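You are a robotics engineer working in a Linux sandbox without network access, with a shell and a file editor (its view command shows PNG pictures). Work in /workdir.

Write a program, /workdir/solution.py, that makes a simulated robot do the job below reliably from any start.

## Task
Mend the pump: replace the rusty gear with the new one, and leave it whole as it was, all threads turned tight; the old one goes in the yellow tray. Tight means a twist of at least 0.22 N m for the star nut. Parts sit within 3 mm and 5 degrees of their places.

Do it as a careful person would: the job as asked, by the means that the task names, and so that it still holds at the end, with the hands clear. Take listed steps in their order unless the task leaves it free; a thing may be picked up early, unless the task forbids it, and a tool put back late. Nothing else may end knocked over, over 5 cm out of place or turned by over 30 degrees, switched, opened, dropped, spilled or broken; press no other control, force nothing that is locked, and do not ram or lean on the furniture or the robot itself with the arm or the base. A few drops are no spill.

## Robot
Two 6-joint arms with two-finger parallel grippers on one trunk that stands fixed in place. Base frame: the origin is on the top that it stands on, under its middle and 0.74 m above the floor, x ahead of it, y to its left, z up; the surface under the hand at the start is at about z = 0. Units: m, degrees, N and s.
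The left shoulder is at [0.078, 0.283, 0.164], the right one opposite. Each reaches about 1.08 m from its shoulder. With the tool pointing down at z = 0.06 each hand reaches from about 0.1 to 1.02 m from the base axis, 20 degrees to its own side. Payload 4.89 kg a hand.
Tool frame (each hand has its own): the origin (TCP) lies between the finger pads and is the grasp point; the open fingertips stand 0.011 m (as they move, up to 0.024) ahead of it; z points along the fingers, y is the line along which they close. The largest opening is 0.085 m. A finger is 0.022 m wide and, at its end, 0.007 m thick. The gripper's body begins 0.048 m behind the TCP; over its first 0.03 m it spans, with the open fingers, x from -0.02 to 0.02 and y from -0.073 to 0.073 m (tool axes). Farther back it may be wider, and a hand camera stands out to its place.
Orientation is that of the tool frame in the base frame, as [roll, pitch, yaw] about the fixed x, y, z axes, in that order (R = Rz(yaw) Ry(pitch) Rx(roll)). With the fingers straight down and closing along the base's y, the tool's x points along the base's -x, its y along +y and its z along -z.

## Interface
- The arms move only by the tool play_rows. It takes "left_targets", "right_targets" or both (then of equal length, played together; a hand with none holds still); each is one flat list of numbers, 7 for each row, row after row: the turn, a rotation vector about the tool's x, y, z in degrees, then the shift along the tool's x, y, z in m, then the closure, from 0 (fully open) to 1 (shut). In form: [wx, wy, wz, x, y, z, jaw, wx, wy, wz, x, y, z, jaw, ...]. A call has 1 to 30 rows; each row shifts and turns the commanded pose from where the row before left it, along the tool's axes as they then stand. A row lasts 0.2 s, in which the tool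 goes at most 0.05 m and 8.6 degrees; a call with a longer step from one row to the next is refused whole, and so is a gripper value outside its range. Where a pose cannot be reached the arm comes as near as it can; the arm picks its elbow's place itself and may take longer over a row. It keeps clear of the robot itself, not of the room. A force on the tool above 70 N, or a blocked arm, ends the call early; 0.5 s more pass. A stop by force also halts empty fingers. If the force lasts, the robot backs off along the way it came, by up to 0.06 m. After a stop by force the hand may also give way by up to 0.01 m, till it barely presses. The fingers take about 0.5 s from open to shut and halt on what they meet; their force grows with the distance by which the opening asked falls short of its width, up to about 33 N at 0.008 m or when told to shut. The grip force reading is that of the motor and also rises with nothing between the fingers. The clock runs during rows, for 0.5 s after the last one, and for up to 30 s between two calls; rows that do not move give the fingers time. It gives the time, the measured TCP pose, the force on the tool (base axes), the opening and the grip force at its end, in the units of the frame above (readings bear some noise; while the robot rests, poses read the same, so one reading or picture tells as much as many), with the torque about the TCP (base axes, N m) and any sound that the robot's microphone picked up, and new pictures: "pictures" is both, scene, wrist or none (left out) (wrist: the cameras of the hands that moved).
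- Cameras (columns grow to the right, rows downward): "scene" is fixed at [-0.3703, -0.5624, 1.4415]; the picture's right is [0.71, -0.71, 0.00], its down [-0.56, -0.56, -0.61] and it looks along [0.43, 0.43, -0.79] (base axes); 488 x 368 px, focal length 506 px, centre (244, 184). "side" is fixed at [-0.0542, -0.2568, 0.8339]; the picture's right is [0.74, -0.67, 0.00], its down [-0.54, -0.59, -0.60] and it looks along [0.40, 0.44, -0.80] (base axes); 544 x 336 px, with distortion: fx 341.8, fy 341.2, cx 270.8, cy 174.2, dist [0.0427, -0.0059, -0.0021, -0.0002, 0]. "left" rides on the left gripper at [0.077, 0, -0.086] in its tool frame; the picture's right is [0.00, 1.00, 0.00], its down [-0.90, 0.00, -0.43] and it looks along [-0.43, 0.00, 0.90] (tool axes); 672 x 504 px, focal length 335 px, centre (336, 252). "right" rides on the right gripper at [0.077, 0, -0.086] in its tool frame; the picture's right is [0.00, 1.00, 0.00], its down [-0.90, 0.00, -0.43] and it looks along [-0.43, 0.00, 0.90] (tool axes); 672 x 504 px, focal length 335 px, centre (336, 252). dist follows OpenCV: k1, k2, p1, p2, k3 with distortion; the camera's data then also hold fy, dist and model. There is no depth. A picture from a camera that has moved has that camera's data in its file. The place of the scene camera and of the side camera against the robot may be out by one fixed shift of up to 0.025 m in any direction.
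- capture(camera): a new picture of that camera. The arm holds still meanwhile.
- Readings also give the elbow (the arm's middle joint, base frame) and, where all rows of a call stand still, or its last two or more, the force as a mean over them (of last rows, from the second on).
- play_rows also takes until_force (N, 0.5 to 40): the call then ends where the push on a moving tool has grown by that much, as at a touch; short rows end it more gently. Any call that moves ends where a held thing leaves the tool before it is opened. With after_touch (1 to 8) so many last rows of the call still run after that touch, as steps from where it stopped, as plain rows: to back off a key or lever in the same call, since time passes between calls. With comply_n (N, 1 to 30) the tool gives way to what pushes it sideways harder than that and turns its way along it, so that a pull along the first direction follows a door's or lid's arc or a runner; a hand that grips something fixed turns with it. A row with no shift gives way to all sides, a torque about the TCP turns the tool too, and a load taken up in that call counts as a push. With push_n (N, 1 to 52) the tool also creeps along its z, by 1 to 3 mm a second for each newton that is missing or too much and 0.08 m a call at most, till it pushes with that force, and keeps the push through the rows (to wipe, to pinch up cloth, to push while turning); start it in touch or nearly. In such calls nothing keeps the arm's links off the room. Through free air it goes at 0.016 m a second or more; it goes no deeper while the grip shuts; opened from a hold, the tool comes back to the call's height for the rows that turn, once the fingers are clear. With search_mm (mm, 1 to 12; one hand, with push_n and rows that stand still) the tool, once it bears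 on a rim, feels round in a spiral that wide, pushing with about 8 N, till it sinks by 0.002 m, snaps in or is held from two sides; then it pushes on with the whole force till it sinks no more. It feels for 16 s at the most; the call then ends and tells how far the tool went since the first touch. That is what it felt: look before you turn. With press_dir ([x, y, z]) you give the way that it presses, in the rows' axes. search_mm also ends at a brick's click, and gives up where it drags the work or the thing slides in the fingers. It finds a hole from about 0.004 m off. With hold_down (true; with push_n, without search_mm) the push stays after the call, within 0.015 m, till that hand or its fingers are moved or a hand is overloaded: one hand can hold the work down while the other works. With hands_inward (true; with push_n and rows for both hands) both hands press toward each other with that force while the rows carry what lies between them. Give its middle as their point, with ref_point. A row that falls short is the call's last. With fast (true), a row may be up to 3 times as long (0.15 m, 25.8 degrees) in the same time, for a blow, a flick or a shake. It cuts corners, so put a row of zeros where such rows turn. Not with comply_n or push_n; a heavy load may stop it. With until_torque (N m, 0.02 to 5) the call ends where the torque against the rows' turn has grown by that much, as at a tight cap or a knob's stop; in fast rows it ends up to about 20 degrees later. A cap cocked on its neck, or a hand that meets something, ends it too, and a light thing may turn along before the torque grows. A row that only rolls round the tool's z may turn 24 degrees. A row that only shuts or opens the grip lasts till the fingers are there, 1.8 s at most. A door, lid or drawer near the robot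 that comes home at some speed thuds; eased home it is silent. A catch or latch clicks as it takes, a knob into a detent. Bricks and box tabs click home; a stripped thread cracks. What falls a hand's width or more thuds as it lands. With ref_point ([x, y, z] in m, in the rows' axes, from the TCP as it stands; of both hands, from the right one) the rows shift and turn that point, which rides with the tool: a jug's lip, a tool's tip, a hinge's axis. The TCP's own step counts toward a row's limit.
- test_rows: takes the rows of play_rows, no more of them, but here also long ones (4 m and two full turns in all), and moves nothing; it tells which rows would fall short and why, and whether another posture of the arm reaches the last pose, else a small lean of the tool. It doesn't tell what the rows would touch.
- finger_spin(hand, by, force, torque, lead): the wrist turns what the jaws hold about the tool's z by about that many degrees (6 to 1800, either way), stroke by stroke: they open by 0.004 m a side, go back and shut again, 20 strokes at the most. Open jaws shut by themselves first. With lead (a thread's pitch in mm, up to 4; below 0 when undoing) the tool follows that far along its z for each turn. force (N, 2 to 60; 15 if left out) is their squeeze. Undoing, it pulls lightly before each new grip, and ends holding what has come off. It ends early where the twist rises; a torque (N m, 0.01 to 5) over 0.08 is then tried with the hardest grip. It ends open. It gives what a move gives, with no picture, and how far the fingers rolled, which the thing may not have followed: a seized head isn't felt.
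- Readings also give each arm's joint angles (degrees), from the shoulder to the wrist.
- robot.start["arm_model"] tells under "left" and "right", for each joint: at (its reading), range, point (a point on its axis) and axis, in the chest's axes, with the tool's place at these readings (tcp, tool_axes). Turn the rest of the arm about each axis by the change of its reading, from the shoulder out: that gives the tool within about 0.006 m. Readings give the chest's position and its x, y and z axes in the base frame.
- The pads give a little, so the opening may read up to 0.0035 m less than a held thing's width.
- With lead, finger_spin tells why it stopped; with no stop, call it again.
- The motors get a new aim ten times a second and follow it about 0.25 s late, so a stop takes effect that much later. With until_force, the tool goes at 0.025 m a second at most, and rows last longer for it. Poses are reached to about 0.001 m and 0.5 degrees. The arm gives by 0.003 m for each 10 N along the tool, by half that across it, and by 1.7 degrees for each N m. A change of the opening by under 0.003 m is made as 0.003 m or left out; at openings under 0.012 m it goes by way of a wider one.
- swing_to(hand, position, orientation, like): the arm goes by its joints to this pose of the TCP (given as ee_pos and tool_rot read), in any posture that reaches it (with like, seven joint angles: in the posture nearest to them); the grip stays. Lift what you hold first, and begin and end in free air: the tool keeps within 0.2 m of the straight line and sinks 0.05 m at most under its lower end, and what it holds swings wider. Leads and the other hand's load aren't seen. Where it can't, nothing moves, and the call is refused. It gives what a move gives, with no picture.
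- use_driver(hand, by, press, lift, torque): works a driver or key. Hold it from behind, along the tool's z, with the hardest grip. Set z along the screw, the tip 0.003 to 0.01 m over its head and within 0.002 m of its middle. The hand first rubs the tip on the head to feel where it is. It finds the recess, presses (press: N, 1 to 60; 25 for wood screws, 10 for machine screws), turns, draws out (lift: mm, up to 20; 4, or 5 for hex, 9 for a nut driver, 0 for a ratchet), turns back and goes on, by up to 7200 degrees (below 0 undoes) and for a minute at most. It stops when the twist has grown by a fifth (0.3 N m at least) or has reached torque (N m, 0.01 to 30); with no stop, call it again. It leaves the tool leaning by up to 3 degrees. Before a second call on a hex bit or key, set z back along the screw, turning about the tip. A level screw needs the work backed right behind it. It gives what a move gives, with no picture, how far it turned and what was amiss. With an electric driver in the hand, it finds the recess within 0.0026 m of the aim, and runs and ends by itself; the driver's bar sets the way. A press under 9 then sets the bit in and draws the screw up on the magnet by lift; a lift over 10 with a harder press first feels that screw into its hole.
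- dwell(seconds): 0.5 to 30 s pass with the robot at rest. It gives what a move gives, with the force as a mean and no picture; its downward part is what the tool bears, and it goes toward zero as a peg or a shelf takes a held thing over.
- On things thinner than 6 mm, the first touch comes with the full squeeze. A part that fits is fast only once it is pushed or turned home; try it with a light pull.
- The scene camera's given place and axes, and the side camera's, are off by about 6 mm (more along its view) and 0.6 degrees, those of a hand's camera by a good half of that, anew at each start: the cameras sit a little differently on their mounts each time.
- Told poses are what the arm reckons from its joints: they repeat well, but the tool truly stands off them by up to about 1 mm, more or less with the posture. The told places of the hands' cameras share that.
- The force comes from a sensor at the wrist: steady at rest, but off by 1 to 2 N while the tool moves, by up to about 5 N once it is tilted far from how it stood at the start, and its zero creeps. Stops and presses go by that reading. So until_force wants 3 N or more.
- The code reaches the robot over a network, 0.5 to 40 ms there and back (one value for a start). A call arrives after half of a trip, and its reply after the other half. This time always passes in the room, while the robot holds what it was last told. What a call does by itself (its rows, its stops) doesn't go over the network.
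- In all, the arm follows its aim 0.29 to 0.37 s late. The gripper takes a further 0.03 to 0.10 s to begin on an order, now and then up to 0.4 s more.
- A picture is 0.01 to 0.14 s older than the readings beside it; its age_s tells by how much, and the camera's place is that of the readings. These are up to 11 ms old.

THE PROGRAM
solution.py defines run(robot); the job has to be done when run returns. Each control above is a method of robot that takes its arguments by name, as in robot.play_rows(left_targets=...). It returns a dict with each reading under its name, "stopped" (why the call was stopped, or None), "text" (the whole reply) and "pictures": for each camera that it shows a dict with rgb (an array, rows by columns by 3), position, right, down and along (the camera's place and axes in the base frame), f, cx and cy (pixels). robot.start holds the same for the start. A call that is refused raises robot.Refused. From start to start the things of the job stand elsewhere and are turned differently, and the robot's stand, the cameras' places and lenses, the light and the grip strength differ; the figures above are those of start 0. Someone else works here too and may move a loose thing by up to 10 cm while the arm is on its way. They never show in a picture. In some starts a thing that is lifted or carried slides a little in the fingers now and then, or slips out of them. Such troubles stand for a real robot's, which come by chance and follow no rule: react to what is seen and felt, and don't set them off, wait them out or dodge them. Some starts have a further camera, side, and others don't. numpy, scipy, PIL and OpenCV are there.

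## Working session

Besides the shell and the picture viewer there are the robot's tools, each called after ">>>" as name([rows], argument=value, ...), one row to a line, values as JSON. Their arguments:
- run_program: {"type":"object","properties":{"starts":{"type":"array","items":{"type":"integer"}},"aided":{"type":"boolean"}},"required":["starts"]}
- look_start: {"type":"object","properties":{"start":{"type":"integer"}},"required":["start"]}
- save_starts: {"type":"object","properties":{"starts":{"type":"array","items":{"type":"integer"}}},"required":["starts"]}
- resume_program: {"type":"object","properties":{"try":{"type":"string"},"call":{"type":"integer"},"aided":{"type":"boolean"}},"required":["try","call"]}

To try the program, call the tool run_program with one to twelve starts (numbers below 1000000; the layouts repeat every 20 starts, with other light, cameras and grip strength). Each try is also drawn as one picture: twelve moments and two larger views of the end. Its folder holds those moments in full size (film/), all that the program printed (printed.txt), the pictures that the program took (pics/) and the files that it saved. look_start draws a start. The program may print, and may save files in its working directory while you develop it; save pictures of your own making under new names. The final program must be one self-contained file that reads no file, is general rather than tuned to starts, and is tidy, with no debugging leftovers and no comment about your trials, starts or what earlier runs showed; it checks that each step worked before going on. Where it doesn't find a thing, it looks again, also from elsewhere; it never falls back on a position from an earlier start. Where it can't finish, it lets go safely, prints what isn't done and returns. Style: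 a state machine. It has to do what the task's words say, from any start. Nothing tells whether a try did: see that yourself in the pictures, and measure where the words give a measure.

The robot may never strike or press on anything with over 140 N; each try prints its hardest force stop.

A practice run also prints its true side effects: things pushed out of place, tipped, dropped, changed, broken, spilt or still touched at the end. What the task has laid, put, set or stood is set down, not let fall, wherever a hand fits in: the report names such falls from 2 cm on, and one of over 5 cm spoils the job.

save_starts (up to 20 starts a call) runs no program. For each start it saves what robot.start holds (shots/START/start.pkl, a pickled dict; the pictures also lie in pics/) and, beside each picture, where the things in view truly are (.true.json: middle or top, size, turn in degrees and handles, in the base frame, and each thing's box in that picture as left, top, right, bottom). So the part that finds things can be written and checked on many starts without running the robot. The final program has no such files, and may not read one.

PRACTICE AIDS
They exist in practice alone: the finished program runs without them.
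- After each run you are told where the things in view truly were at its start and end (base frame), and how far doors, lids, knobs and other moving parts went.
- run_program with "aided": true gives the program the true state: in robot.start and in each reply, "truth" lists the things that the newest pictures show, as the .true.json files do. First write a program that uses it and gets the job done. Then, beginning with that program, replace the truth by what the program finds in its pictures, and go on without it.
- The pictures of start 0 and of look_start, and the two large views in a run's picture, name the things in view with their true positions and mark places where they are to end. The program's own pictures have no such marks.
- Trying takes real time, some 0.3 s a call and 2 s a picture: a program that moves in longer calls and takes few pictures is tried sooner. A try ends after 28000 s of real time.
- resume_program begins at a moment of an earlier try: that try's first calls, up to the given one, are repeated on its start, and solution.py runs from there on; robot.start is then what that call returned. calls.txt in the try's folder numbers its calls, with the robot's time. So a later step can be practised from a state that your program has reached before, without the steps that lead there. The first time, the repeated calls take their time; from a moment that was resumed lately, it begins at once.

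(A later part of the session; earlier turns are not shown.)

```bash
cd /workdir; cat src/a_head.py src/b_parts.py src/c_vision.py
```

```text
"""Mend the gear pump with the right hand and its camera.

The pump is stripped (star nuts, cover, bearing plate), the rusty gear goes into the tray, the new
gear takes its place, and the pump is closed again and tightened.  Every part is found by fitting
its edges to the hand camera's pictures; every contact is made under a force guard.

Lengths are metres and angles degrees, except in the drawings of the parts, which are in mm.
Poses are 4 x 4 matrices in the base frame.
"""
import itertools
import math
import re
from collections import namedtuple
from functools import cached_property

import cv2
import numpy as np
from scipy import ndimage
from scipy.spatial.transform import Rotation

MM = 0.001


# ---------------------------------------------------------------------------------------- poses

def frame(rotation=np.eye(3), position=(0, 0, 0)):
    pose = np.eye(4)
    pose[:3, :3], pose[:3, 3] = rotation, position
    return pose


def turn(axis, angle):
    return frame(Rotation.from_euler(axis, angle, degrees=True).as_matrix())


def shift(x=0.0, y=0.0, z=0.0):
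    return frame(position=(x, y, z))


def level(x, y, z, yaw):
    return shift(x, y, z) @ turn('z', yaw)


def nudge(step):
    """The pose that shifts by step[:3] and turns by the rotation vector step[3:6]."""
    return frame(Rotation.from_rotvec(step[3:6], degrees=True).as_matrix(), step[:3])


def invert(pose):
    return frame(pose[:3, :3].T, -pose[:3, :3].T @ pose[:3, 3])


def apply(pose, points):
    return points @ pose[:3, :3].T + pose[:3, 3]


def rotation_vector(rotation):
    return Rotation.from_matrix(rotation).as_rotvec(degrees=True)


def wrap(angle, period=360.0):
    return (angle + period / 2) % period - period / 2


def yaw_of(pose):
    return math.degrees(math.atan2(pose[1, 0] - pose[0, 1], pose[0, 0] + pose[1, 1]))


def tilt_of(pose):
    return math.degrees(math.acos(np.clip(pose[2, 2], -1, 1)))


def pitch_of(held):
    """The tilt that the hand has when the part in it stands upright."""
    return math.degrees(math.atan2(held[0, 2], -held[2, 2]))


def apart(a, b):
    """Distance between two poses as seen from above."""
    return float(np.linalg.norm(a[:2, 3] - b[:2, 3]))


def angle_between(a, b):
    return float(np.linalg.norm(rotation_vector(a[:3, :3] @ b[:3, :3].T)))


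DOWN = turn('y', 180)


def hand_pose(x, y, z, yaw, tilt=0.0):
    """Fingers down; a tilt of CAMERA_TILT makes the camera look straight down instead."""
    return level(x, y, z, yaw) @ DOWN @ turn('y', tilt)


# ---------------------------------------------------------------------------------------- parts

def circle(radius, x=0.0, y=0.0, corners=48, phase=0.0):
    angle = np.linspace(0, 2 * np.pi, corners, endpoint=False) + math.radians(phase)
    return np.stack([x + radius * np.cos(angle), y + radius * np.sin(angle)], 1)


def oblong(length, width, radius):
    arcs = []
    for quarter, (x, y) in enumerate([(1, 1), (-1, 1), (-1, -1), (1, -1)]):
        arc = np.roll(circle(radius, x * (length / 2 - radius), y * (width / 2 - radius)), -12 * quarter, 0)
        arcs.append(arc[:13])
    return np.vstack(arcs)


def star():
    ring = circle(1.0, corners=96)
    return ring * (17.88 + 2.5 * np.cos(6 * np.arctan2(ring[:, 1], ring[:, 0])))[:, None]


def teeth():
    flank = [(13.9, 2.65), (18.0, 1.9), (20.3, 0.75)]
    tooth = np.array([(r, -half, 0) for r, half in flank] + [(r, half, 0) for r, half in flank[::-1]])
    return np.vstack([apply(turn('z', 15 + 30 * k), tooth)[:, :2] for k in range(12)])


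class Prism:
    """A counter-clockwise outline drawn up from z0 to z1; `edges` names those that show well."""
    CELL = 0.5

    def __init__(self, outline, z0, z1, edges='top foot', hole=False):
        self.outline, self.z0, self.z1 = np.array(outline, float), z0, z1
        self.edges, self.hole = edges, hole

    @cached_property
    def _field(self):
        corner = self.outline.min(0) - 4
        size = np.ceil((self.outline.max(0) + 4 - corner) / self.CELL).astype(int)
        inside = np.zeros(size[::-1], np.uint8)
        cv2.fillPoly(inside, [np.round((self.outline - corner) / self.CELL * 16).astype(np.int32)], 1, shift=4)
        field = ndimage.distance_transform_edt(1 - inside) - ndimage.distance_transform_edt(inside)
        return corner, size, field * self.CELL

    def distance(self, points):
        """Signed distance of points from the prism, in mm."""
        corner, size, field = self._field
        cell = (points[:, :2] - corner) / self.CELL
        index = np.clip(np.round(cell), 0, size - 1).astype(int)
        side = field[index[:, 1], index[:, 0]] + np.linalg.norm(cell - index, axis=1) * self.CELL
        cap = np.maximum(self.z0 - points[:, 2], points[:, 2] - self.z1)
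        outside = np.hypot(np.maximum(side, 0), np.maximum(cap, 0))
        return outside + np.minimum(np.maximum(side, cap), 0)

    def rim(self, z, spacing):
        """Points along the outline at a height, and the directions in which it runs there."""
        loop = np.vstack([self.outline, self.outline[:1]])
        run = np.r_[0, np.cumsum(np.linalg.norm(np.diff(loop, axis=0), axis=1))]
        at = np.linspace(0, run[-1], max(16, int(run[-1] / spacing)), endpoint=False)

        def along(s):
            s = s % run[-1]
            return np.stack([np.interp(s, run, loop[:, 0]), np.interp(s, run, loop[:, 1]), z + 0 * s], 1)

        way = along(at + 0.4) - along(at - 0.4)
        return along(at), way / np.linalg.norm(way, axis=1, keepdims=True)

    def edge_points(self, spacing):
        """Points on the edges, as rows of: place, way of the edge, and normals of the faces that meet there."""
        up, rows = np.array([0.0, 0.0, 1.0]), [np.zeros((0, 4, 3))]
        for name, z, cap in (('top', self.z1, up), ('foot', self.z0, -up)):
            if name in self.edges:
                rim, way = self.rim(z, spacing)
                rows.append(np.stack(np.broadcast_arrays(rim, way, cap, np.cross(way, -up if self.hole else up)), 1))
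        if 'side' in self.edges:
            corners = np.c_[self.outline, np.zeros(len(self.outline))]
            walls = np.cross(np.roll(corners, -1, 0) - corners, up)
            walls /= np.linalg.norm(walls, axis=1, keepdims=True)
            rows += [np.stack(np.broadcast_arrays(corners + z * up, up, np.roll(walls, 1, 0), walls), 1)
                     for z in np.arange(self.z0 + spacing, self.z1 - spacing / 2, 1.5 * spacing)]
        return np.vstack(rows)


class Shape:
    """A rigid part: its solid, its edges, and spots (x, y, z, colour) that tell it from others.

    The spots are listed by the part's tilt; `tumbles` are the ways in which it may lie after a fall.
    """

    def __init__(self, prisms, spots=None, tumbles=(), period=360, spacing=2.5):
        self.prisms, self.tumbles, self.period = prisms, [np.eye(4), *tumbles], period
        self.spots = {tilt: [(np.array(spot[:3]) * MM, spot[3]) for spot in listed]
                      for tilt, listed in (spots or {0: []}).items()}
        edges = np.vstack([prism.edge_points(spacing) for prism in prisms])
        self.points, self.ways, self.faces = edges[:, 0] * MM, edges[:, 1], edges[:, 2:]
        self.skin = np.vstack([prism.rim(z, 8.0)[0] for prism in prisms for z in (prism.z1, prism.z0)]) * MM
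        self.height = self.skin[:, 2].max()
        self.radius = np.linalg.norm(self.skin[:, :2], axis=1).max()

    def spots_at(self, pose):
        return self.spots[min(self.spots, key=lambda tilt: abs(tilt - tilt_of(pose)))]

    def lowest(self, pose):
        return float(apply(pose, self.skin)[:, 2].min())

    def lay(self, pose, z):
        """A pose raised or lowered until the part's lowest point is at a height."""
        return shift(z=z - self.lowest(pose)) @ pose

    def distance(self, points):
        """Signed distance of points, given in the part's frame, from its solid."""
        points = points / MM
        nearest = np.full(len(points), np.inf)
        for prism in self.prisms:
            distance = prism.distance(points)
            nearest = np.maximum(nearest, -distance) if prism.hole else np.minimum(nearest, distance)
        return nearest * MM

    def visible(self, eye):
        """Which edge points show from a place given in the part's frame; sides show as silhouettes."""
        sight = eye - self.points
        sight /= np.linalg.norm(sight, axis=1, keepdims=True)
        first, second = (sight[:, None] * self.faces).sum(2).T
        facing = np.where(self.ways[:, 2] > 0, (first * second < 0) & (np.abs(sight[:, 2]) < 0.7),
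                          (first > 0.05) | (second > 0.15))
        steps = np.r_[1.5, 3:20:2, 22:110:4] * MM
        rays = self.points[facing, None] + sight[facing, None] * steps[:, None]
        facing[facing] = self.distance(rays.reshape(-1, 3)).reshape(-1, len(steps)).min(1) > -0.45 * MM
        return facing


STUD, AXLE = 51, 18
ARROW = [(-1, -2.5), (13.3, -2.5), (13.3, -7.8), (25, 0), (13.3, 7.8), (13.3, 2.5), (-1, 2.5)]


def ring_of_spots(radius, z, colour, count=6):
    return [(x, y, z, colour) for x, y in circle(radius, corners=count)]


def gear_shape(colour):
    return Shape([Prism(teeth(), 0.4, 19.6, 'top foot side'), Prism(circle(9, corners=24), 0, 38.5, 'side'),
                  Prism(circle(7.55), 38.5, 40, 'top'), Prism(circle(4), 0, 16, 'foot', True)],
                 {0: [(0, 0, 40, colour)] + ring_of_spots(12, 20, colour),
                  90: [(0, 0, z, colour) for z in (24, 14, 19, 30, 35)]},
                 [turn('x', tilt) for tilt in (30, 60, 90, 120)], period=30, spacing=1.3)


LEANING = [turn(axis, side * tilt) for axis, tilt in (('y', 12), ('y', 28), ('x', 20), ('x', 45)) for side in (1, -1)]
NUT = Shape([Prism(circle(10.6), 0, 9, 'foot side'), Prism(star(), 9, 22, 'top foot side'),
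             Prism(circle(4.5), 1, 22, 'top', True), Prism(circle(4.1), 0, 9, 'foot', True)],
            {0: [(0, 0, 22, 'any')] + ring_of_spots(9, 22, 'dark'),
             100: [(0, 0, 15, 'any')] + ring_of_spots(15, 16, 'dark'),
             180: [(0, 0, 0, 'any')] + ring_of_spots(7.5, 0, 'yellow')},
            [turn('x', tilt) for tilt in (25, 51, 90, 120, 150, 180)], period=60, spacing=1.5)
PLATE = Shape([Prism(oblong(130, 58, 16), 0, 10)]
              + [Prism(circle(r, x), -1, 10, 'top', True)
                 for r, x in ((4.75, STUD), (4.75, -STUD), (9.7, AXLE), (9.7, -AXLE))],
              {0: [(0, 0, 10, 'yellow')] + [(x, y, 10, 'yellow') for x in (-48, 0, 48) for y in (-19, 19)]},
              LEANING[::2], period=180)
COVER = Shape([Prism(oblong(130, 58, 16), 0, 18), Prism(ARROW, 17, 18, 'top')]
              + [Prism(circle(r, x), -1, 18, 'top', True) for r, x in ((4.9, STUD), (4.9, -STUD), (6.9, -AXLE))],
              {0: [(15, 0, 18, 'red'), (6, 0, 18, 'red')]
               + [(x, y, 18, 'grey') for x in (-26, 0, 26) for y in (-19, 19)]}, LEANING)
NEW_GEAR, OLD_GEAR = gear_shape('grey'), gear_shape('rust')
TRAY = Shape([Prism(oblong(160, 120, 8), 0, 25), Prism(oblong(154, 114, 5), 4, 26, '', True)],
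             {0: [(x, y, 4, 'yellow') for x in (-58, 0, 58) for y in (-38, 38)]}, period=180, spacing=4)

HOUSING = [Prism(oblong(170, 80, 3), 0, 12, ''), Prism(oblong(124, 52, 14), 12, 50, ''),
           *[Prism(circle(7.1, x, y, 6, 30), 12, 17.4, 'top') for x in (74, -74) for y in (28, -28)],
           *[Prism(oblong(12, 24, 1) + (0, y), 24, 36, '') for y in (37, -37)]]
OPEN_PUMP = Shape([*HOUSING, *[Prism(circle(21.4, x), 30, 50, 'top', True) for x in (AXLE, -AXLE)],
                   *[Prism(circle(4, x), 50, 86, '') for x in (STUD, -STUD)],
                   *[Prism(circle(3, x), 86, 87, 'top') for x in (STUD, -STUD)],
                   Prism(circle(3.5, AXLE), 30, 45, 'top'), Prism(circle(17, -AXLE), 30, 50, ''),
                   Prism(circle(9, -AXLE), 50, 70, ''), Prism(circle(6, -AXLE), 70, 95, ''),
                   Prism(circle(4.75, -AXLE), 95, 96, 'top')], spacing=2)
DRIVE_GEAR = Shape([Prism(teeth(), 0, 19.6, 'top'), Prism(circle(9), 20, 40, ''), Prism(circle(6), 40, 66, '')],
                   period=30, spacing=1.3)
WHOLE_PUMP = Shape([*HOUSING, Prism(oblong(130, 58, 16), 50, 78, 'top'), Prism(ARROW, 77, 78, 'top'),
                    Prism(circle(6, -AXLE), 78, 96, ''),
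                    *[Prism(circle(21, x), 84, 100, '') for x in (STUD, -STUD)],
                    *[Prism(circle(4.45, x), 90, 100, 'top', True) for x in (STUD, -STUD)]],
                   {0: [(15, 0, 78, 'red'), (6, 0, 78, 'red')]
                    + [(x, y, 78, 'grey') for x in (-12, 12) for y in (-20, 20)]
                    + [(x, y, 100, 'dark') for x in (STUD, -STUD) for y in (-11, 11)]}, spacing=2)


# --------------------------------------------------------------------------------------- vision

CAMERA_TILT = 25.5
CAMERA_MOUNT = shift(0.077, 0, -0.0863) @ turn('y', -CAMERA_TILT) @ turn('z', 90)


def fingertip(width):
    """How far the fingertips stand ahead of the TCP at an opening."""
    return float(np.interp(width, [0, 0.017, 0.038, 0.06, 0.0853], [0.0239, 0.024, 0.0225, 0.0186, 0.0105]))


def finger_links(width):
    """One finger as convex links, each between two sections (half depth, inner y, outer y, z)."""
    y, z = width / 2, fingertip(width)
    sections = [(0.011, y, y + 0.0075, z), (0.0115, y, y + 0.0105, z - 0.02), (0.014, y, y + 0.017, z - 0.036),
                (0.02, y - 0.002, y + 0.033, z - 0.043), (0.02, min(y, 0.03), max(y + 0.034, 0.066), -0.05)]
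    return [np.array([(side * x, edge, z) for x, *edges, z in pair for side in (-1, 1) for edge in edges])
            for pair in zip(sections, sections[1:])]


def sample(image, uv, blend=cv2.INTER_LINEAR):
    """The image's values at any array of pixel positions."""
    flat = uv.reshape(-1, 2).astype(np.float32)
    padded = np.vstack([flat, np.zeros((-len(flat) % 1024, 2), np.float32)]).reshape(-1, 1024, 2)
    if not len(padded):
        return np.zeros(uv.shape[:-1] + image.shape[2:], image.dtype)
    values = cv2.remap(image, padded, None, blend).reshape(-1, *image.shape[2:])
    return values[:len(flat)].reshape(uv.shape[:-1] + image.shape[2:])


class Camera:
    """What is learnt about the hand camera: how it sits on the tool and how it sees the bench."""

    def __init__(self):
        self.mount = CAMERA_MOUNT
        self.bench_hue = None


class View:
    """One picture of the hand camera, with the tool's pose and opening at that moment."""

    def __init__(self, picture, tool, width, camera):
        self.rgb, self.focal = picture['rgb'], picture['f']
        self.centre = np.array([picture['cx'], picture['cy']]) - 0.5
        self.tool, self.width, self.camera = tool, width, camera

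    @property
    def eye(self):
        return self.tool @ self.camera.mount

    def pixels(self, points):
        """Pixel positions of points given in the camera's frame."""
        return points[..., :2] / np.maximum(points[..., 2:], 1e-3) * self.focal + self.centre

    def project(self, points):
        return self.pixels(apply(invert(self.eye), points))

    def paint(self, mask, points, value):
        """Fill the convex outline of points given in the camera's frame."""
        outline = cv2.convexHull(np.clip(self.pixels(points), -5000, 5000).astype(np.int32))
        cv2.fillConvexPoly(mask, outline, value)

    @cached_property
    def framed(self):
        mask = np.zeros(self.rgb.shape[:2], np.uint8)
        mask[4:-34, 4:-4] = 1
        return mask

    @cached_property
    def clear(self):
        """Mask of the pixels that the fingers leave free."""
        mask = self.framed.copy()
        for link, side in itertools.product(finger_links(self.width), (1, -1)):
            self.paint(mask, apply(invert(self.camera.mount), link * (1, side, 1)), 0)
        return cv2.erode(mask, np.ones((9, 9), np.uint8))

    def shows(self, points):
        """Which points, given in the camera's frame, are in the picture and not behind a finger."""
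        uv = self.pixels(points)
        between = np.abs(apply(self.camera.mount, points)[..., 1]) < self.width / 2 + 0.0015
        return np.where(between, sample(self.framed, uv, cv2.INTER_NEAREST),
                        sample(self.clear, uv, cv2.INTER_NEAREST)) > 0

    @cached_property
    def smooth(self):
        return cv2.GaussianBlur(self.rgb.astype(np.float32), (0, 0), 0.7)

    @cached_property
    def tone(self):
        """Red and blue against green, and brightness, on a log scale on which the bench is zero."""
        log = np.log(cv2.GaussianBlur(self.rgb.astype(np.float32), (0, 0), 1.2) + 8)
        tone = np.dstack([log[..., 0] - log[..., 1], log[..., 2] - log[..., 1], log.mean(2)])
        seen = tone[::4, ::4][self.clear[::4, ::4] > 0]
        hue = self.camera.bench_hue
        if hue is None:
            counts, red, blue = np.histogram2d(seen[:, 0], seen[:, 1], np.arange(-1, 1, 0.02))
            i, j = np.unravel_index(ndimage.gaussian_filter(counts, 1.5).argmax(), counts.shape)
            hue = self.camera.bench_hue = np.array([red[i], blue[j]]) + 0.01
        bench = np.r_[hue, np.median(seen[:, 2])]
        for _ in range(3):
            near = np.linalg.norm(seen[:, :2] - bench[:2], axis=1) < 0.08
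            if near.mean() > 0.05:
                bench = np.median(seen[near], axis=0)
        return tone - bench.astype(np.float32)

    @cached_property
    def colours(self):
        red, blue, light = self.tone.transpose(2, 0, 1)
        masks = {'any': np.ones(red.shape, bool),
                 'bench': (np.hypot(red, blue) < 0.1) & (light > -1.1),
                 'grey': (blue > 0.08) & (blue < 0.65) & (red > 0) & (red < 0.45) & (light > -0.75),
                 'dark': (red < 0.5) & ((light < -0.7) | (blue > 0.08) & (red > 0) & (light < -0.2)),
                 'yellow': (blue < -0.15) & (red > 0.1) & (red < 0.75),
                 'red': (red > 0.55) & (blue > 0),
                 'rust': (red > 0.5) & (blue > -0.45) & (blue < 0.3)}
        return {name: mask.astype(np.uint8) for name, mask in masks.items()}

    @cached_property
    def _tensor(self):
        log = np.log(self.smooth + 30)
        dx, dy = (cv2.Sobel(log, cv2.CV_32F, *order) / 8 for order in ((1, 0), (0, 1)))
        return np.dstack([(dx * dx - dy * dy).sum(2), 2 * (dx * dy).sum(2), (dx * dx + dy * dy).sum(2)])

    def edge_field(self, blur):
        """Each pixel's edge as a vector of twice its angle, of a length that saturates at 1."""
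        tensor = cv2.GaussianBlur(self._tensor, (0, 0), blur)
        return tensor[..., :2] / (tensor[..., 2:] + 0.03 ** 2)

    def normals(self, points, ways):
        """Pixel positions of edge points (camera's frame) and the edges' normals in the picture."""
        uv = self.pixels(points)
        run = self.pixels(points + ways * 0.0005) - uv
        run /= np.linalg.norm(run, axis=-1, keepdims=True) + 1e-9
        return uv, run[..., ::-1] * (1, -1)

    def agreement(self, field, points, ways):
        """For each edge point, from -1 to 1, how well the picture has an edge that runs its way."""
        uv, normal = self.normals(points, ways)
        seen = sample(field, uv)
        x, y = normal[..., 0], normal[..., 1]
        return seen[..., 0] * (x * x - y * y) + seen[..., 1] * 2 * x * y

    def edges_of(self, shape, pose):
        """Indices of the edge points that show, for a pose in the camera's frame."""
        return np.flatnonzero(shape.visible(invert(pose)[:3, 3]) & self.shows(apply(pose, shape.points)))

    def nearest_edges(self, uv, normal, reach):
        """Offsets, along the normals, of the best edges within `reach` pixels, and where there is one."""
        offsets = np.arange(-reach - 1, reach + 1.01, 0.5)
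        profile = sample(self.smooth, uv[:, None] + offsets[:, None] * normal[:, None], cv2.INTER_CUBIC)
        slope = np.linalg.norm(profile[:, 2:] - profile[:, :-2], axis=2)
        before, here, after = slope[:, :-2], slope[:, 1:-1], slope[:, 2:]
        offsets = offsets[2:-2]
        peaks = (here >= before) & (here >= after) & (here > 3)
        best = (np.sqrt(here) * peaks * np.exp(-0.5 * (offsets / reach) ** 2 * 2)).argmax(1)
        a, b, c, found = (array[np.arange(len(best)), best] for array in (before, here, after, peaks))
        return offsets[best] + 0.25 * (a - c) / np.minimum(a - 2 * b + c, -1e-6), found, b


def fit(views, shape, place, sigma, reaches):
    """Least-squares fit of a shape's edges to pictures.

    place(x, view) is the shape's pose in the camera's frame; x starts at zero, and sigma is how far
    each of its entries is expected to stray.  The search for edges narrows through `reaches` (pixels).
    """
    sigma = np.array(sigma, float)
    x = np.zeros(len(sigma))
    for stage, reach in enumerate(reaches):
        if stage % 3 == 0:
            shown = [view.edges_of(shape, place(x * sigma, view)) for view in views]
        errors, slopes, weights = [], [], []
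        for view, index in zip(views, shown):
            pose, points = place(x * sigma, view), shape.points[index]
            uv, normal = view.normals(apply(pose, points), shape.ways[index] @ pose[:3, :3].T)
            offset, found, strength = view.nearest_edges(uv, normal, reach)
            moves = [view.pixels(apply(place((x + 0.01 * unit) * sigma, view), points)) - uv for unit in np.eye(len(x))]
            errors.append(offset[found])
            slopes.append((np.array(moves) * normal).sum(2).T[found] * 100)
            weights.append(strength[found] / (strength[found] + 6))
        errors, slopes, weights = map(np.concatenate, (errors, slopes, weights))
        step = np.zeros(len(x))
        for _ in range(5):
            weight = weights / (1 + ((errors - slopes @ step) / max(0.35, reach / 4)) ** 2)
            normal_matrix = slopes.T @ (slopes * weight[:, None]) + np.eye(len(x))
            step = np.linalg.solve(normal_matrix, slopes.T @ (weight * errors) - x)
        x += step
    return x * sigma


def likeness(view, shape, pose):
    """How well, up to 1, a picture shows a shape at a pose: by its edges, if its colours are there."""
    spots, pose = shape.spots_at(pose), invert(view.eye) @ pose
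    index = view.edges_of(shape, pose)
    if len(index) < 0.4 * shape.visible(invert(pose)[:3, 3]).sum() or len(index) < 15:
        return 0.0
    points, ways = apply(pose, shape.points[index]), shape.ways[index] @ pose[:3, :3].T
    offset, found, _ = view.nearest_edges(*view.normals(points, ways), 2.5)
    sharp = found * np.exp(-0.5 * (offset / 1.0) ** 2)
    edges = float(np.mean(sharp * np.clip(1.5 * view.agreement(view.edge_field(0.3), points, ways), 0, 1)))
    spots = [(apply(pose, spot), colour) for spot, colour in spots if colour != 'any']
    hits = [sample(view.colours[colour], view.pixels(spot), cv2.INTER_NEAREST)
            for spot, colour in spots if view.shows(spot)]
    return edges * min(1.0, float(np.mean(hits)) / 0.6) if hits else edges


SLIDING = [0.005, 0.005, 0.0003, 0.1, 0.1, 5]
TUMBLING = [0.005, 0.005, 0.005, 8, 8, 8]


def refine(views, shape, pose, sigma=SLIDING, reaches=(5, 3, 2, 2, 1.5, 1.5)):
    """The pose near a given one that fits best; sigma is along and about the base's axes."""
    middle = apply(pose, np.array([0, 0, shape.height / 2]))

    def moved(x):
        return shift(*middle) @ nudge(x) @ shift(*-middle) @ pose

    return moved(fit(views, shape, lambda x, view: invert(view.eye) @ moved(x), sigma, reaches))


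def search(view, shape, rest, centre, radius, room=None):
    """The likeliest poses of a shape that lies like `rest`, at any yaw, near a place and in the open."""
    to_camera = invert(view.eye)
    (anchor, colour), *spots = shape.spots_at(rest)
    anchor = apply(rest, anchor)
    pixel = max(view.eye[2, 3] - anchor[2], 0.1) / view.focal
    cell = max(1.6 * pixel, shape.radius / 28, 0.001)
    field = view.edge_field(0.65 * cell / pixel)
    span = np.arange(-radius, radius, cell)
    places = np.stack(np.broadcast_arrays(span[:, None] + centre[0], span + centre[1], anchor[2]), -1).reshape(-1, 3)
    seen = apply(to_camera, places)
    keep = view.shows(seen) & (sample(view.colours[colour], view.pixels(seen), cv2.INTER_NEAREST) > 0)
    if room:
        keep &= room.distance(places) > -0.008
    places, seen = places[keep], seen[keep]
    period = shape.period if abs(rest[2, 2]) > 0.99 else 360
    tops = np.flatnonzero(shape.visible(apply(invert(rest), anchor + (0, 0, 0.4))))
    tops = tops[np.random.default_rng(0).permutation(len(tops))[:90]]
    hits = []
    for yaw in np.linspace(0, period, max(4, int(math.radians(period) * shape.radius / cell / 1.5)), endpoint=False):
        lying = turn('z', yaw) @ shift(*-anchor) @ rest
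        rotated = frame(to_camera[:3, :3]) @ lying
        alive, misses = np.arange(len(places)), np.zeros(len(places))
        for spot, colour in spots:
            uv = view.pixels(seen[alive] + apply(rotated, spot))
            hidden = sample(view.clear, uv, cv2.INTER_NEAREST) == 0
            misses[alive] += np.where(hidden, 0.5, 1 - sample(view.colours[colour], uv, cv2.INTER_NEAREST))
            alive = alive[misses[alive] <= 0.35 * (len(spots) + 1)]
        points, ways = apply(rotated, shape.points[tops]), shape.ways[tops] @ rotated[:3, :3].T
        for used, kept in ((24, 400), (90, 12)):
            score = view.agreement(field, seen[alive, None] + points[:used], ways[:used]).mean(1)
            best = np.argsort(-score)[:kept]
            alive, score = alive[best], score[best]
        hits += [(value, shift(*places[k]) @ lying) for k, value in zip(alive, score)]
    poses = []
    for _, pose in sorted(hits, key=lambda hit: -hit[0]):
        if len(poses) < 5 and all(apart(pose, other) > 0.6 * shape.radius for other in poses):
            poses.append(pose)
    return poses


def detect(view, shape, centre, radius, rest=np.eye(4)):
    """(likeness, pose) of all that looks like the shape in a picture, the best first."""
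    poses = [refine([view], shape, pose, reaches=(5, 3, 2, 1.5)) for pose in search(view, shape, rest, centre, radius)]
    return sorted(((likeness(view, shape, pose), pose) for pose in poses), key=lambda hit: -hit[0])


def detect_tumbled(views, shape, grounds, room):
    """Like detect, for a part at any tilt: the last picture shows where, the others how far off.

    `grounds` lists (centre, radius, height) of what it may lie on.
    """
    fields, eye, starts = [view.edge_field(1.5) for view in views], views[-1].eye[:3, 3], []
    for tumble, (centre, radius, height) in itertools.product(shape.tumbles, grounds):
        for pose in search(views[-1], shape, shape.lay(tumble, height), centre, radius, room):
            ray = pose[:3, 3] - eye
            slides = np.outer(np.arange(-0.02, 0.021, 0.002), ray / ray[2])
            scores = np.zeros(len(slides))
            for view, field in zip(views, fields):
                seen, index = invert(view.eye), view.edges_of(shape, invert(view.eye) @ pose)
                if len(index) > 15:
                    points = apply(seen, apply(pose, shape.points[index]) + slides[:, None])
                    scores += view.agreement(field, points, shape.ways[index] @ (seen @ pose)[:3, :3].T).mean(1)
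            starts.append((scores.max(), shift(*slides[scores.argmax()]) @ pose))
    poses = [refine(views, shape, start, TUMBLING, (5, 4, 3, 2, 1.5, 1.5))
             for _, start in sorted(starts, key=lambda hit: -hit[0])[:20]]
    hits = [(np.mean(sorted(likeness(view, shape, pose) for view in views)[-2:]), pose) for pose in poses]
    return sorted(hits, key=lambda hit: -hit[0])


def calibrate(views, pump):
    """Fit the pump's pose and the camera's seat on the tool together; returns the pump's pose."""
    camera = views[0].camera
    mount = camera.mount

    def place(x, view):
        return invert(view.tool @ mount @ nudge(x[6:])) @ pump @ nudge(x[:6])

    sigma = [0.008, 0.008, 0.001, 0.05, 0.05, 2] + [0.004, 0.004, 0.008] + [0.3] * 3
    x = fit(views, WHOLE_PUMP, place, sigma, (14, 10, 7, 5, 3, 2, 2, 1.5, 1.5))
    camera.mount = mount @ nudge(x[6:])
    return pump @ nudge(x[:6])


def pose_in_hand(view, shape, held):
    """(likeness, pose in the tool's frame) of a part between the fingers that last sat at `held`.

    Flat pads let a part slide along the tool's x and z and pivot about y, and a round one turn.
    """
    to_camera = invert(view.camera.mount)
    pivot = shift(z=fingertip(view.width) - 0.008)

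    def slid(pose, step):
        return pivot @ nudge(step) @ invert(pivot) @ pose

    def settle(start, sigma, reaches):
        pose = slid(start, fit([view], shape, lambda x, _: to_camera @ slid(start, x), sigma, reaches))
        return likeness(view, shape, view.tool @ pose), pose

    firm = settle(held, [0.002, 0.0005, 0.00005, 0.05, 0.05, 2], (3, 2, 1.5))
    if firm[0] > 0.55 and np.linalg.norm(firm[1][:3, 3] - held[:3, 3]) < 0.0004:
        return firm
    loose = [0.005, 0.0005, 0.005, 0.5, 8, 3]
    best = settle(held, loose, (6, 4, 3, 2, 1.5, 1.5))
    if best[0] < 0.7:
        index = view.edges_of(shape, to_camera @ held)[::2]
        slides = np.array(list(itertools.product(np.arange(-0.018, 0.019, 0.0015), [0],
                                                 np.arange(-0.006, 0.016, 0.0015))))
        field, starts = view.edge_field(3.0), []
        for tilt in range(-36, 37, 3):
            tilted = slid(held, [0, 0, 0, 0, tilt, 0])
            points = apply(to_camera, apply(tilted, shape.points[index]) + slides[:, None])
            score = view.agreement(field, points, shape.ways[index] @ (to_camera @ tilted)[:3, :3].T).mean(1)
            starts.append((score.max(), shift(*slides[score.argmax()]) @ tilted))
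        starts = [start for _, start in sorted(starts, key=lambda hit: -hit[0])[:4]]
        best = max([best] + [settle(start, loose, (6, 4, 3, 2, 1.5, 1.5)) for start in starts], key=lambda hit: hit[0])
    return best
```

```bash
cd /workdir; cat src/d_room.py src/e_arm.py src/f_plan.py
```

```text
# ----------------------------------------------------------------------------------------- room

class Room:
    """Distances from everything fixed or unknown on the bench.

    Space is free where a camera's ray passed through it to the bare bench or to a known thing.
    """
    CELL, CORNER, SIZE, TALL = 0.005, np.array([-0.25, -0.6, 0.0]), np.array([200, 240, 90]), 0.3
    TRUNK = [((-0.1, 0.052), (-0.032, 0.032), (0.1, 0.17)), ((-0.25, 0.02), (-0.025, 0.025), (0.1, 0.45))]

    def __init__(self, views, things):
        x, y, z = (self.CORNER[k] + self.CELL * np.arange(self.SIZE[k]) for k in range(3))
        heights = np.full(self.SIZE[:2], self.TALL)
        for view in views:
            bare = cv2.morphologyEx(view.colours['bench'], cv2.MORPH_OPEN, np.ones((5, 5), np.uint8))
            known = np.zeros_like(bare)
            for thing in things:
                view.paint(known, apply(invert(view.eye) @ thing.pose, thing.shape.skin), 1)
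            bare |= cv2.dilate(known, np.ones((9, 9), np.uint8))
            bare = cv2.morphologyEx(bare, cv2.MORPH_CLOSE, np.ones((5, 5), np.uint8)) & view.clear
            for height in np.arange(0, min(self.TALL, view.eye[2, 3] - 0.08), 0.01):
                cells = np.stack(np.broadcast_arrays(x[:, None], y, height), -1)
                free = sample(bare, view.project(cells), cv2.INTER_NEAREST) > 0
                heights[free] = np.minimum(heights[free], height)
        self.heights = ndimage.median_filter(heights, 3)
        solid = z < self.heights[..., None] - 1e-6
        for box in self.TRUNK:
            solid[np.ix_(*((axis >= low) & (axis <= high) for axis, (low, high) in zip((x, y, z), box)))] = True
        self.field = (ndimage.distance_transform_edt(~solid) - ndimage.distance_transform_edt(solid)) * self.CELL

    def distance(self, points):
        index = np.clip(np.round((points - self.CORNER) / self.CELL), 0, self.SIZE - 1).astype(int)
        return self.field[index[..., 0], index[..., 1], index[..., 2]] - self.CELL / 2


def hand_points(width):
    """Points on the fingers, the gripper's body and the camera, in the tool's frame."""
    points = []
    for link in finger_links(width):
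        for section in np.linspace(link[:4], link[4:], 3):
            outline = np.vstack([section, (section[:2] + section[2:]) / 2])
            points += [outline, outline * (1, -1, 1)]
    points.append(list(itertools.product((-0.02, 0.02), np.linspace(-0.073, 0.073, 11), (-0.05, -0.08))))
    points.append(list(itertools.product((0.05, 0.075, 0.1), (-0.025, 0, 0.025), (-0.075, -0.11))))
    points += [np.c_[circle(0.045, corners=12), np.full(12, z)] for z in (-0.09, -0.13, -0.17)]
    return np.vstack(points)


# ------------------------------------------------------------------------------------------ arm

OPEN = 0.085
SHUT = 0.0


class Slipped(Exception):
    """The held part has left the fingers."""


class Setback(Exception):
    """A step did not work this time."""


class Arm:
    """Moves one arm by poses in the base frame.

    Rows count from the commanded pose, which is never told; it is tracked here, and the noisy
    poses that the arm reaches in free air are filtered into it.
    """
    LANDING = np.diag([0.00035 ** 2] * 3 + [0.0025 ** 2] * 3)
    SIDEWAYS, WRIST_RADIUS, WRIST = 0.133, 0.055, np.array([0, 0, -0.242])

    def __init__(self, robot, side):
        self.robot, self.side, self.reply = robot, side, robot.start
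        self.base = np.array(robot.start['arm_model'][side]['point'][0][:2])
        self.opening = OPEN
        self.holding = None
        self.trust_reading()

    def read(self, name):
        return np.array(self.reply[f'{self.side}_{name}'], float)

    @property
    def pose(self):
        return frame(Rotation.from_euler('xyz', self.read('tool_rot'), degrees=True).as_matrix(), self.read('ee_pos'))

    @property
    def width(self):
        return float(self.read('gripper_width'))

    @property
    def torque(self):
        return float(self.read('moment')[2])

    def trust_reading(self):
        self.aim, self.doubt = self.pose, self.LANDING.copy()

    def bearing(self, pose):
        """The direction in which the arm stretches out for a pose; the wrist rolls 175 either way of it."""
        x, y = apply(pose, self.WRIST)[:2] - self.base
        sideways = math.asin(min(1.0, self.SIDEWAYS / math.hypot(x, y)))
        return math.degrees(math.atan2(y, x) - (sideways if self.side == 'right' else -sideways))

    def heading(self, pose):
        """The tool's yaw, counted so that it is within the wrist's range."""
        return self.bearing(pose) + wrap(yaw_of(pose @ DOWN) - self.bearing(pose))

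    def wrist_points(self, pose):
        """Points in the joints that stand out from the tool's axis, behind the hand."""
        aside = turn('z', self.bearing(pose))[:3, 1]
        back = np.cross(aside, pose[:3, 2])
        return apply(pose, self.WRIST) + 0.1 * back / np.linalg.norm(back) - np.outer((0, 0.07, 0.14), aside)

    def line(self, start, end, step, swivel=8.0):
        """Poses along the straight way from start (left out) to end."""
        first, last = self.heading(start), self.heading(end)
        upright = turn('z', -first)[:3, :3] @ start[:3, :3]
        lean = rotation_vector(turn('z', -last)[:3, :3] @ end[:3, :3] @ upright.T)
        way = end[:3, 3] - start[:3, 3]
        count = max(1, math.ceil(np.linalg.norm(way) / step),
                    math.ceil(math.hypot(last - first, np.linalg.norm(lean)) / swivel))
        return [level(*(start[:3, 3] + t * way), first + t * (last - first)) @ nudge(np.r_[0, 0, 0, t * lean])
                @ frame(upright) for t in np.arange(1, count + 1) / count]

    def trace(self, waypoints, step, swivel=8.0):
        return [pose for start, end in zip([self.aim] + waypoints, waypoints)
                for pose in self.line(start, end, step, swivel)]

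    @staticmethod
    def row(step, opening):
        return [*rotation_vector(step[:3, :3]), *step[:3, 3], min(1.0, max(0.0, 1 - opening / 0.086))]

    def rows(self, poses, opening):
        return [self.row(invert(a) @ b, opening) for a, b in zip([self.aim] + poses, poses)]

    def rest(self, opening, count=1):
        return [self.row(np.eye(4), opening)] * count

    def roll(self, yaw, rise, opening, per_row=24):
        """Rows that turn a downward tool about its axis while it rises."""
        count = max(1, math.ceil(abs(yaw) / per_row))
        return [self.row(level(0, 0, -rise / count, -yaw / count), opening)] * count

    def targets(self, rows):
        return {f'{self.side}_targets': [float(value) for row in rows for value in row]}

    def first_out_of_reach(self, waypoints, opening):
        """Index of the first waypoint that the arm would fall short of, or None."""
        legs = [self.line(a, b, 1.0, 80) for a, b in zip([self.aim] + waypoints, waypoints)]
        owners = [k for k, leg in enumerate(legs) for _ in leg]
        text = self.robot.test_rows(**self.targets(self.rows(sum(legs, []), opening)))['text']
        short = re.search(r'fall short: row (\d+)', text)
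        return owners[int(short.group(1)) - 1] if short else None

    def play(self, rows, free=False, **guards):
        """Play rows; True if a guard stopped them.  `free` says that the tool ends touching nothing."""
        for first in range(0, len(rows), 30):
            batch, start = rows[first:first + 30], self.aim
            self.reply = self.robot.play_rows(**self.targets(batch), **guards)
            self.opening = (1 - batch[-1][6]) * 0.086
            for row in batch:
                self.aim = self.aim @ nudge(np.r_[row[3:6], row[:3]])
            way = self.aim[:3, 3] - start[:3, 3]
            spread = np.eye(6)
            spread[:3, 3:] = np.cross(way, np.eye(3))
            self.doubt = spread @ self.doubt @ spread.T + 0.02 * self.LANDING
            stopped = self.reply['stopped'] or ''
            if "row's line" in stopped:
                self.aim = shift(*(way * (way @ (self.pose - self.aim)[:3, 3]) / (way @ way))) @ self.aim
            elif stopped or 'push_n' in guards:
                self.trust_reading()
            elif free and first + 30 >= len(rows):
                stopped = self._land()
            if self.holding and ('left the tool' in stopped or self.width < self.holding - 0.006):
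                self.holding = None
                raise Slipped
            if stopped and 'asked' not in stopped and 'left the tool' not in stopped:
                raise Setback(stopped)
            if stopped:
                return True
        return False

    def _land(self):
        """Correct the aim by the pose reached in free air; says so if the arm fell short."""
        turned = np.radians(rotation_vector(self.pose[:3, :3] @ self.aim[:3, :3].T))
        error = np.r_[(self.pose - self.aim)[:3, 3], turned]
        if np.linalg.norm(error[:3]) > 0.003:
            self.trust_reading()
            return 'the arm fell short' if np.linalg.norm(error[:3]) > 0.008 else ''
        self.doubt[:3, :3] += np.diag(np.where(np.abs(error[:3]) > 0.0012, error[:3] ** 2, 0))
        gain = self.doubt @ np.linalg.inv(self.doubt + self.LANDING)
        change, self.doubt = gain @ error, self.doubt - gain @ self.doubt
        self.aim = frame(Rotation.from_rotvec(change[3:]).as_matrix() @ self.aim[:3, :3], self.aim[:3, 3] + change[:3])
        return ''

    def move(self, *waypoints, opening=None):
        """Go through free air."""
        opening = self.opening if opening is None else opening
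        poses = self.trace(list(waypoints), 0.03 if self.holding else 0.045)
        self.play(self.rows(poses, opening) + self.rest(opening), free=True)

    def feel(self, target, force, step=0.0025):
        """Go slowly toward a pose; True if a touch of that force came first."""
        return self.play(self.rows(self.trace([target], step), self.opening), free=True, until_force=force)

    def grip(self, opening):
        self.play(self.rest(opening))


# ------------------------------------------------------------------------------------- planning

class Thing:
    """Something of the job, and where it was last known to be; `sure` is the likeness that tells it."""

    def __init__(self, name, shape, place='bench', sure=0.5):
        self.name, self.shape, self.place, self.sure = name, shape, place, sure
        self.pose, self.tumbled = None, False

    def distance(self, points):
        return self.shape.distance(apply(invert(self.pose), points))

    def seen_at(self, pose):
        """Of the poses that look like the one seen, take that which has turned least."""
        turned = 0.0 if self.pose is None else yaw_of(invert(pose) @ self.pose)
        self.pose = pose @ turn('z', turned - wrap(turned, self.shape.period))


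# Across a width, at any multiple of `flats` degrees, with the pads down to a height above the part's foot
# and, if they come from its side, a depth past its axis.
Grip = namedtuple('Grip', 'width flats height depth', defaults=[0.008])


class Part(Thing):
    """A part that the hand moves.

    `seat` is its pose in the pump, where the fingertips stay above `floor`; `grips` are those for it
    standing and, if that differs, lying.  `held` is its pose in the tool's frame, and `stuck` the pose
    at which a grip of it has just failed.
    """

    def __init__(self, name, shape, place, seat, grips, floor=0.0, sure=0.5):
        super().__init__(name, shape, place, sure)
        self.seat, self.grips, self.floor = seat, grips, floor
        self.held, self.stuck = None, None

    @property
    def grip(self):
        return self.grips[-1 if tilt_of(self.pose) > 25 else 0]

    def grip_yaws(self):
        """The hand's yaws at which the fingers close level on the part."""
        axes = [(self.pose @ turn('z', angle))[:3, 1] for angle in range(0, 360, self.grip.flats)]
        least = min(abs(z) for _, _, z in axes)
        return [math.degrees(math.atan2(-x, y)) for x, y, z in axes if abs(z) < least + 0.2]

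    def tool_pose(self, yaw, tilt=0.0):
        """Where the hand grips the part: a slanting pad reaches past its axis and keeps its corner up."""
        tool = hand_pose(0, 0, 0, yaw, tilt)
        pitch = math.radians(pitch_of(invert(tool) @ self.pose))
        slant = abs(math.sin(pitch))
        aim = apply(self.pose, np.array([0, 0, self.grip.height + slant * (0.011 + self.grip.depth * math.cos(pitch))]))
        tips = shift(*aim) @ tool @ shift(z=self.grip.depth * slant)
        floor = self.floor if self.place == 'pump' else self.shape.lowest(self.pose) + 0.0006
        corner = tips[2, 3] - 0.011 * abs(math.sin(math.radians(tilt)))
        return shift(z=max(0.0, floor - corner)) @ tips @ shift(z=-fingertip(self.grip.width))


def at_height(pose, z):
    return shift(z=z - pose[2, 3]) @ pose


def upright(tool, spot):
    """The tool's pose with the fingers straight down, over a spot."""
    return hand_pose(*spot[:2, 3], tool[2, 3], yaw_of(tool @ DOWN))


class Planner:
    """Finds ways for the hand and its load that keep clear of the room and of the things in it."""
    CRUISE, MARGIN, ROUGHNESS, HANDY_YAW = 0.115, 0.015, 0.004, 90

    def __init__(self, arm, things):
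        self.arm, self.things, self.room = arm, things, Room([], [])
        self.posts = [(np.zeros(2), 0.12), (arm.base, 0.24), (arm.base * (1, -1), 0.24)]

    def outline(self, opening):
        """Points on the hand and on what it holds, in the tool's frame."""
        loads = [apply(thing.held, thing.shape.skin) for thing in self.things if thing.place == 'hand']
        return np.vstack([hand_points(max(opening, self.arm.holding or 0.0))] + loads)

    def clearance(self, poses, outline, ignore=()):
        points = np.vstack([apply(pose, outline) for pose in poses])
        wrist = np.vstack([self.arm.wrist_points(pose) for pose in poses])
        gaps = [self.room.distance(points).min(), wrist[:, 2].min() - self.arm.WRIST_RADIUS]
        for post, _ in self.posts:  # the arm itself keeps its wrist off the robot's body
            wrist = wrist[np.linalg.norm(wrist[:, :2] - post, axis=1) > 0.18]
        gaps += list(self.room.distance(wrist) - self.arm.WRIST_RADIUS)
        for thing in self.things:
            if thing.place == 'bench' and thing.pose is not None and thing not in ignore:
                near = points[np.linalg.norm(points - thing.pose[:3, 3], axis=1) < thing.shape.radius + 0.1]
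                gaps += [thing.distance(near).min()] if len(near) else []
        return float(min(gaps))

    def awkwardness(self, pose):
        return abs(self.arm.heading(pose) - self.HANDY_YAW) / 180

    def crampedness(self, places):
        """A cost for places near the trunk or the arms' bases, where the arm gets in its own way."""
        return sum(1.5 * np.maximum(0, room + 0.08 - np.linalg.norm(places[..., :2] - post, axis=-1))
                   for post, room in self.posts)

    def clear_of_posts(self, place):
        """The nearest place that an upright hand reaches beside the trunk and the bases."""
        for post, room in self.posts:
            place = post + (place - post) * max(1.0, room / max(np.linalg.norm(place - post), 0.01))
        return place

    def lookouts(self, place):
        """Poses from which the camera sees a place from near by, each from another side or height."""
        outline = self.outline(self.arm.opening)
        for z, yaw in ((0.17, 90), (0.2, 180), (0.2, 0), (0.27, 90), (0.25, -90)):
            for offset in ((0, 0), *circle(0.04, corners=8), *circle(0.08, corners=8)):
                pose = hand_pose(*self.clear_of_posts(place + offset), z, yaw)
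                if self.clearance([pose], outline) > 0.008:
                    yield pose
                    break

    def leaning(self, pose, angle):
        """A pose tipped about its origin so that the wrist comes away from the nearest post."""
        away = min((pose[:2, 3] - post for post, _ in self.posts), key=np.linalg.norm)
        axis = np.array([-away[1], away[0], 0]) / np.linalg.norm(away)
        return frame(nudge(np.r_[0, 0, 0, angle * axis])[:3, :3] @ pose[:3, :3], pose[:3, 3])

    def cruising(self, pose, outline):
        """A pose raised, if need be, until the hand and its load pass over the pump."""
        return shift(z=max(0.0, self.CRUISE - apply(pose, outline)[:, 2].min())) @ pose

    def ways(self, start, goal):
        """Level ways between two poses, the plainest first."""
        lowest, highest = sorted((start[2, 3], goal[2, 3]))
        heights = [highest, highest + 0.07] + ([highest + 0.15] if highest < 0.25 else [lowest])
        for height in heights:
            yield [at_height(start, height), at_height(goal, height)]
        for height in heights:
            a, b = at_height(start, height), at_height(goal, height)
            middle = self.arm.line(a, b, 1.0, 360)[0] if apart(a, b) < 0.01 else frame(b[:3, :3], (a + b)[:3, 3] / 2)
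            detours = [shift(x, y) @ middle for x, y in ((0.08, 0), (0.08, -0.08), (0, -0.1), (0, 0.1), (-0.08, 0))]
            for via in [frame(a[:3, :3], b[:3, 3]), frame(b[:3, :3], a[:3, 3])] + detours:
                yield [a, via, b]

    def go(self, goal, opening=None, then=()):
        """Travel to a pose, if the arm reaches it and the poses that are to follow; tells whether it did."""
        opening = self.arm.opening if opening is None else opening
        outline = self.outline(opening)
        start, end = self.cruising(self.arm.aim, outline), self.cruising(goal, outline)
        if self.clearance(self.arm.line(end, goal, 0.015), outline, self.things) < -self.ROUGHNESS:
            return False
        if apart(start, end) < 0.01 and abs(self.arm.heading(start) - self.arm.heading(end)) < 10:
            ways, needed = [[]], -np.inf
        else:
            ways, needed = self.ways(start, end), min(self.MARGIN, self.clearance([start, end], outline) - self.ROUGHNESS)
        for way in ways:
            poses = [pose for a, b in zip(way, way[1:]) for pose in self.arm.line(a, b, 0.015)]
            if poses and self.clearance(poses, outline) < needed:
                continue
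            short = self.arm.first_out_of_reach([*way, goal, *then], OPEN if self.arm.holding else opening)
            if short is None:
                self.arm.move(*way, goal, opening=opening)
                return True
            if short >= len(way):
                break
        return False
```

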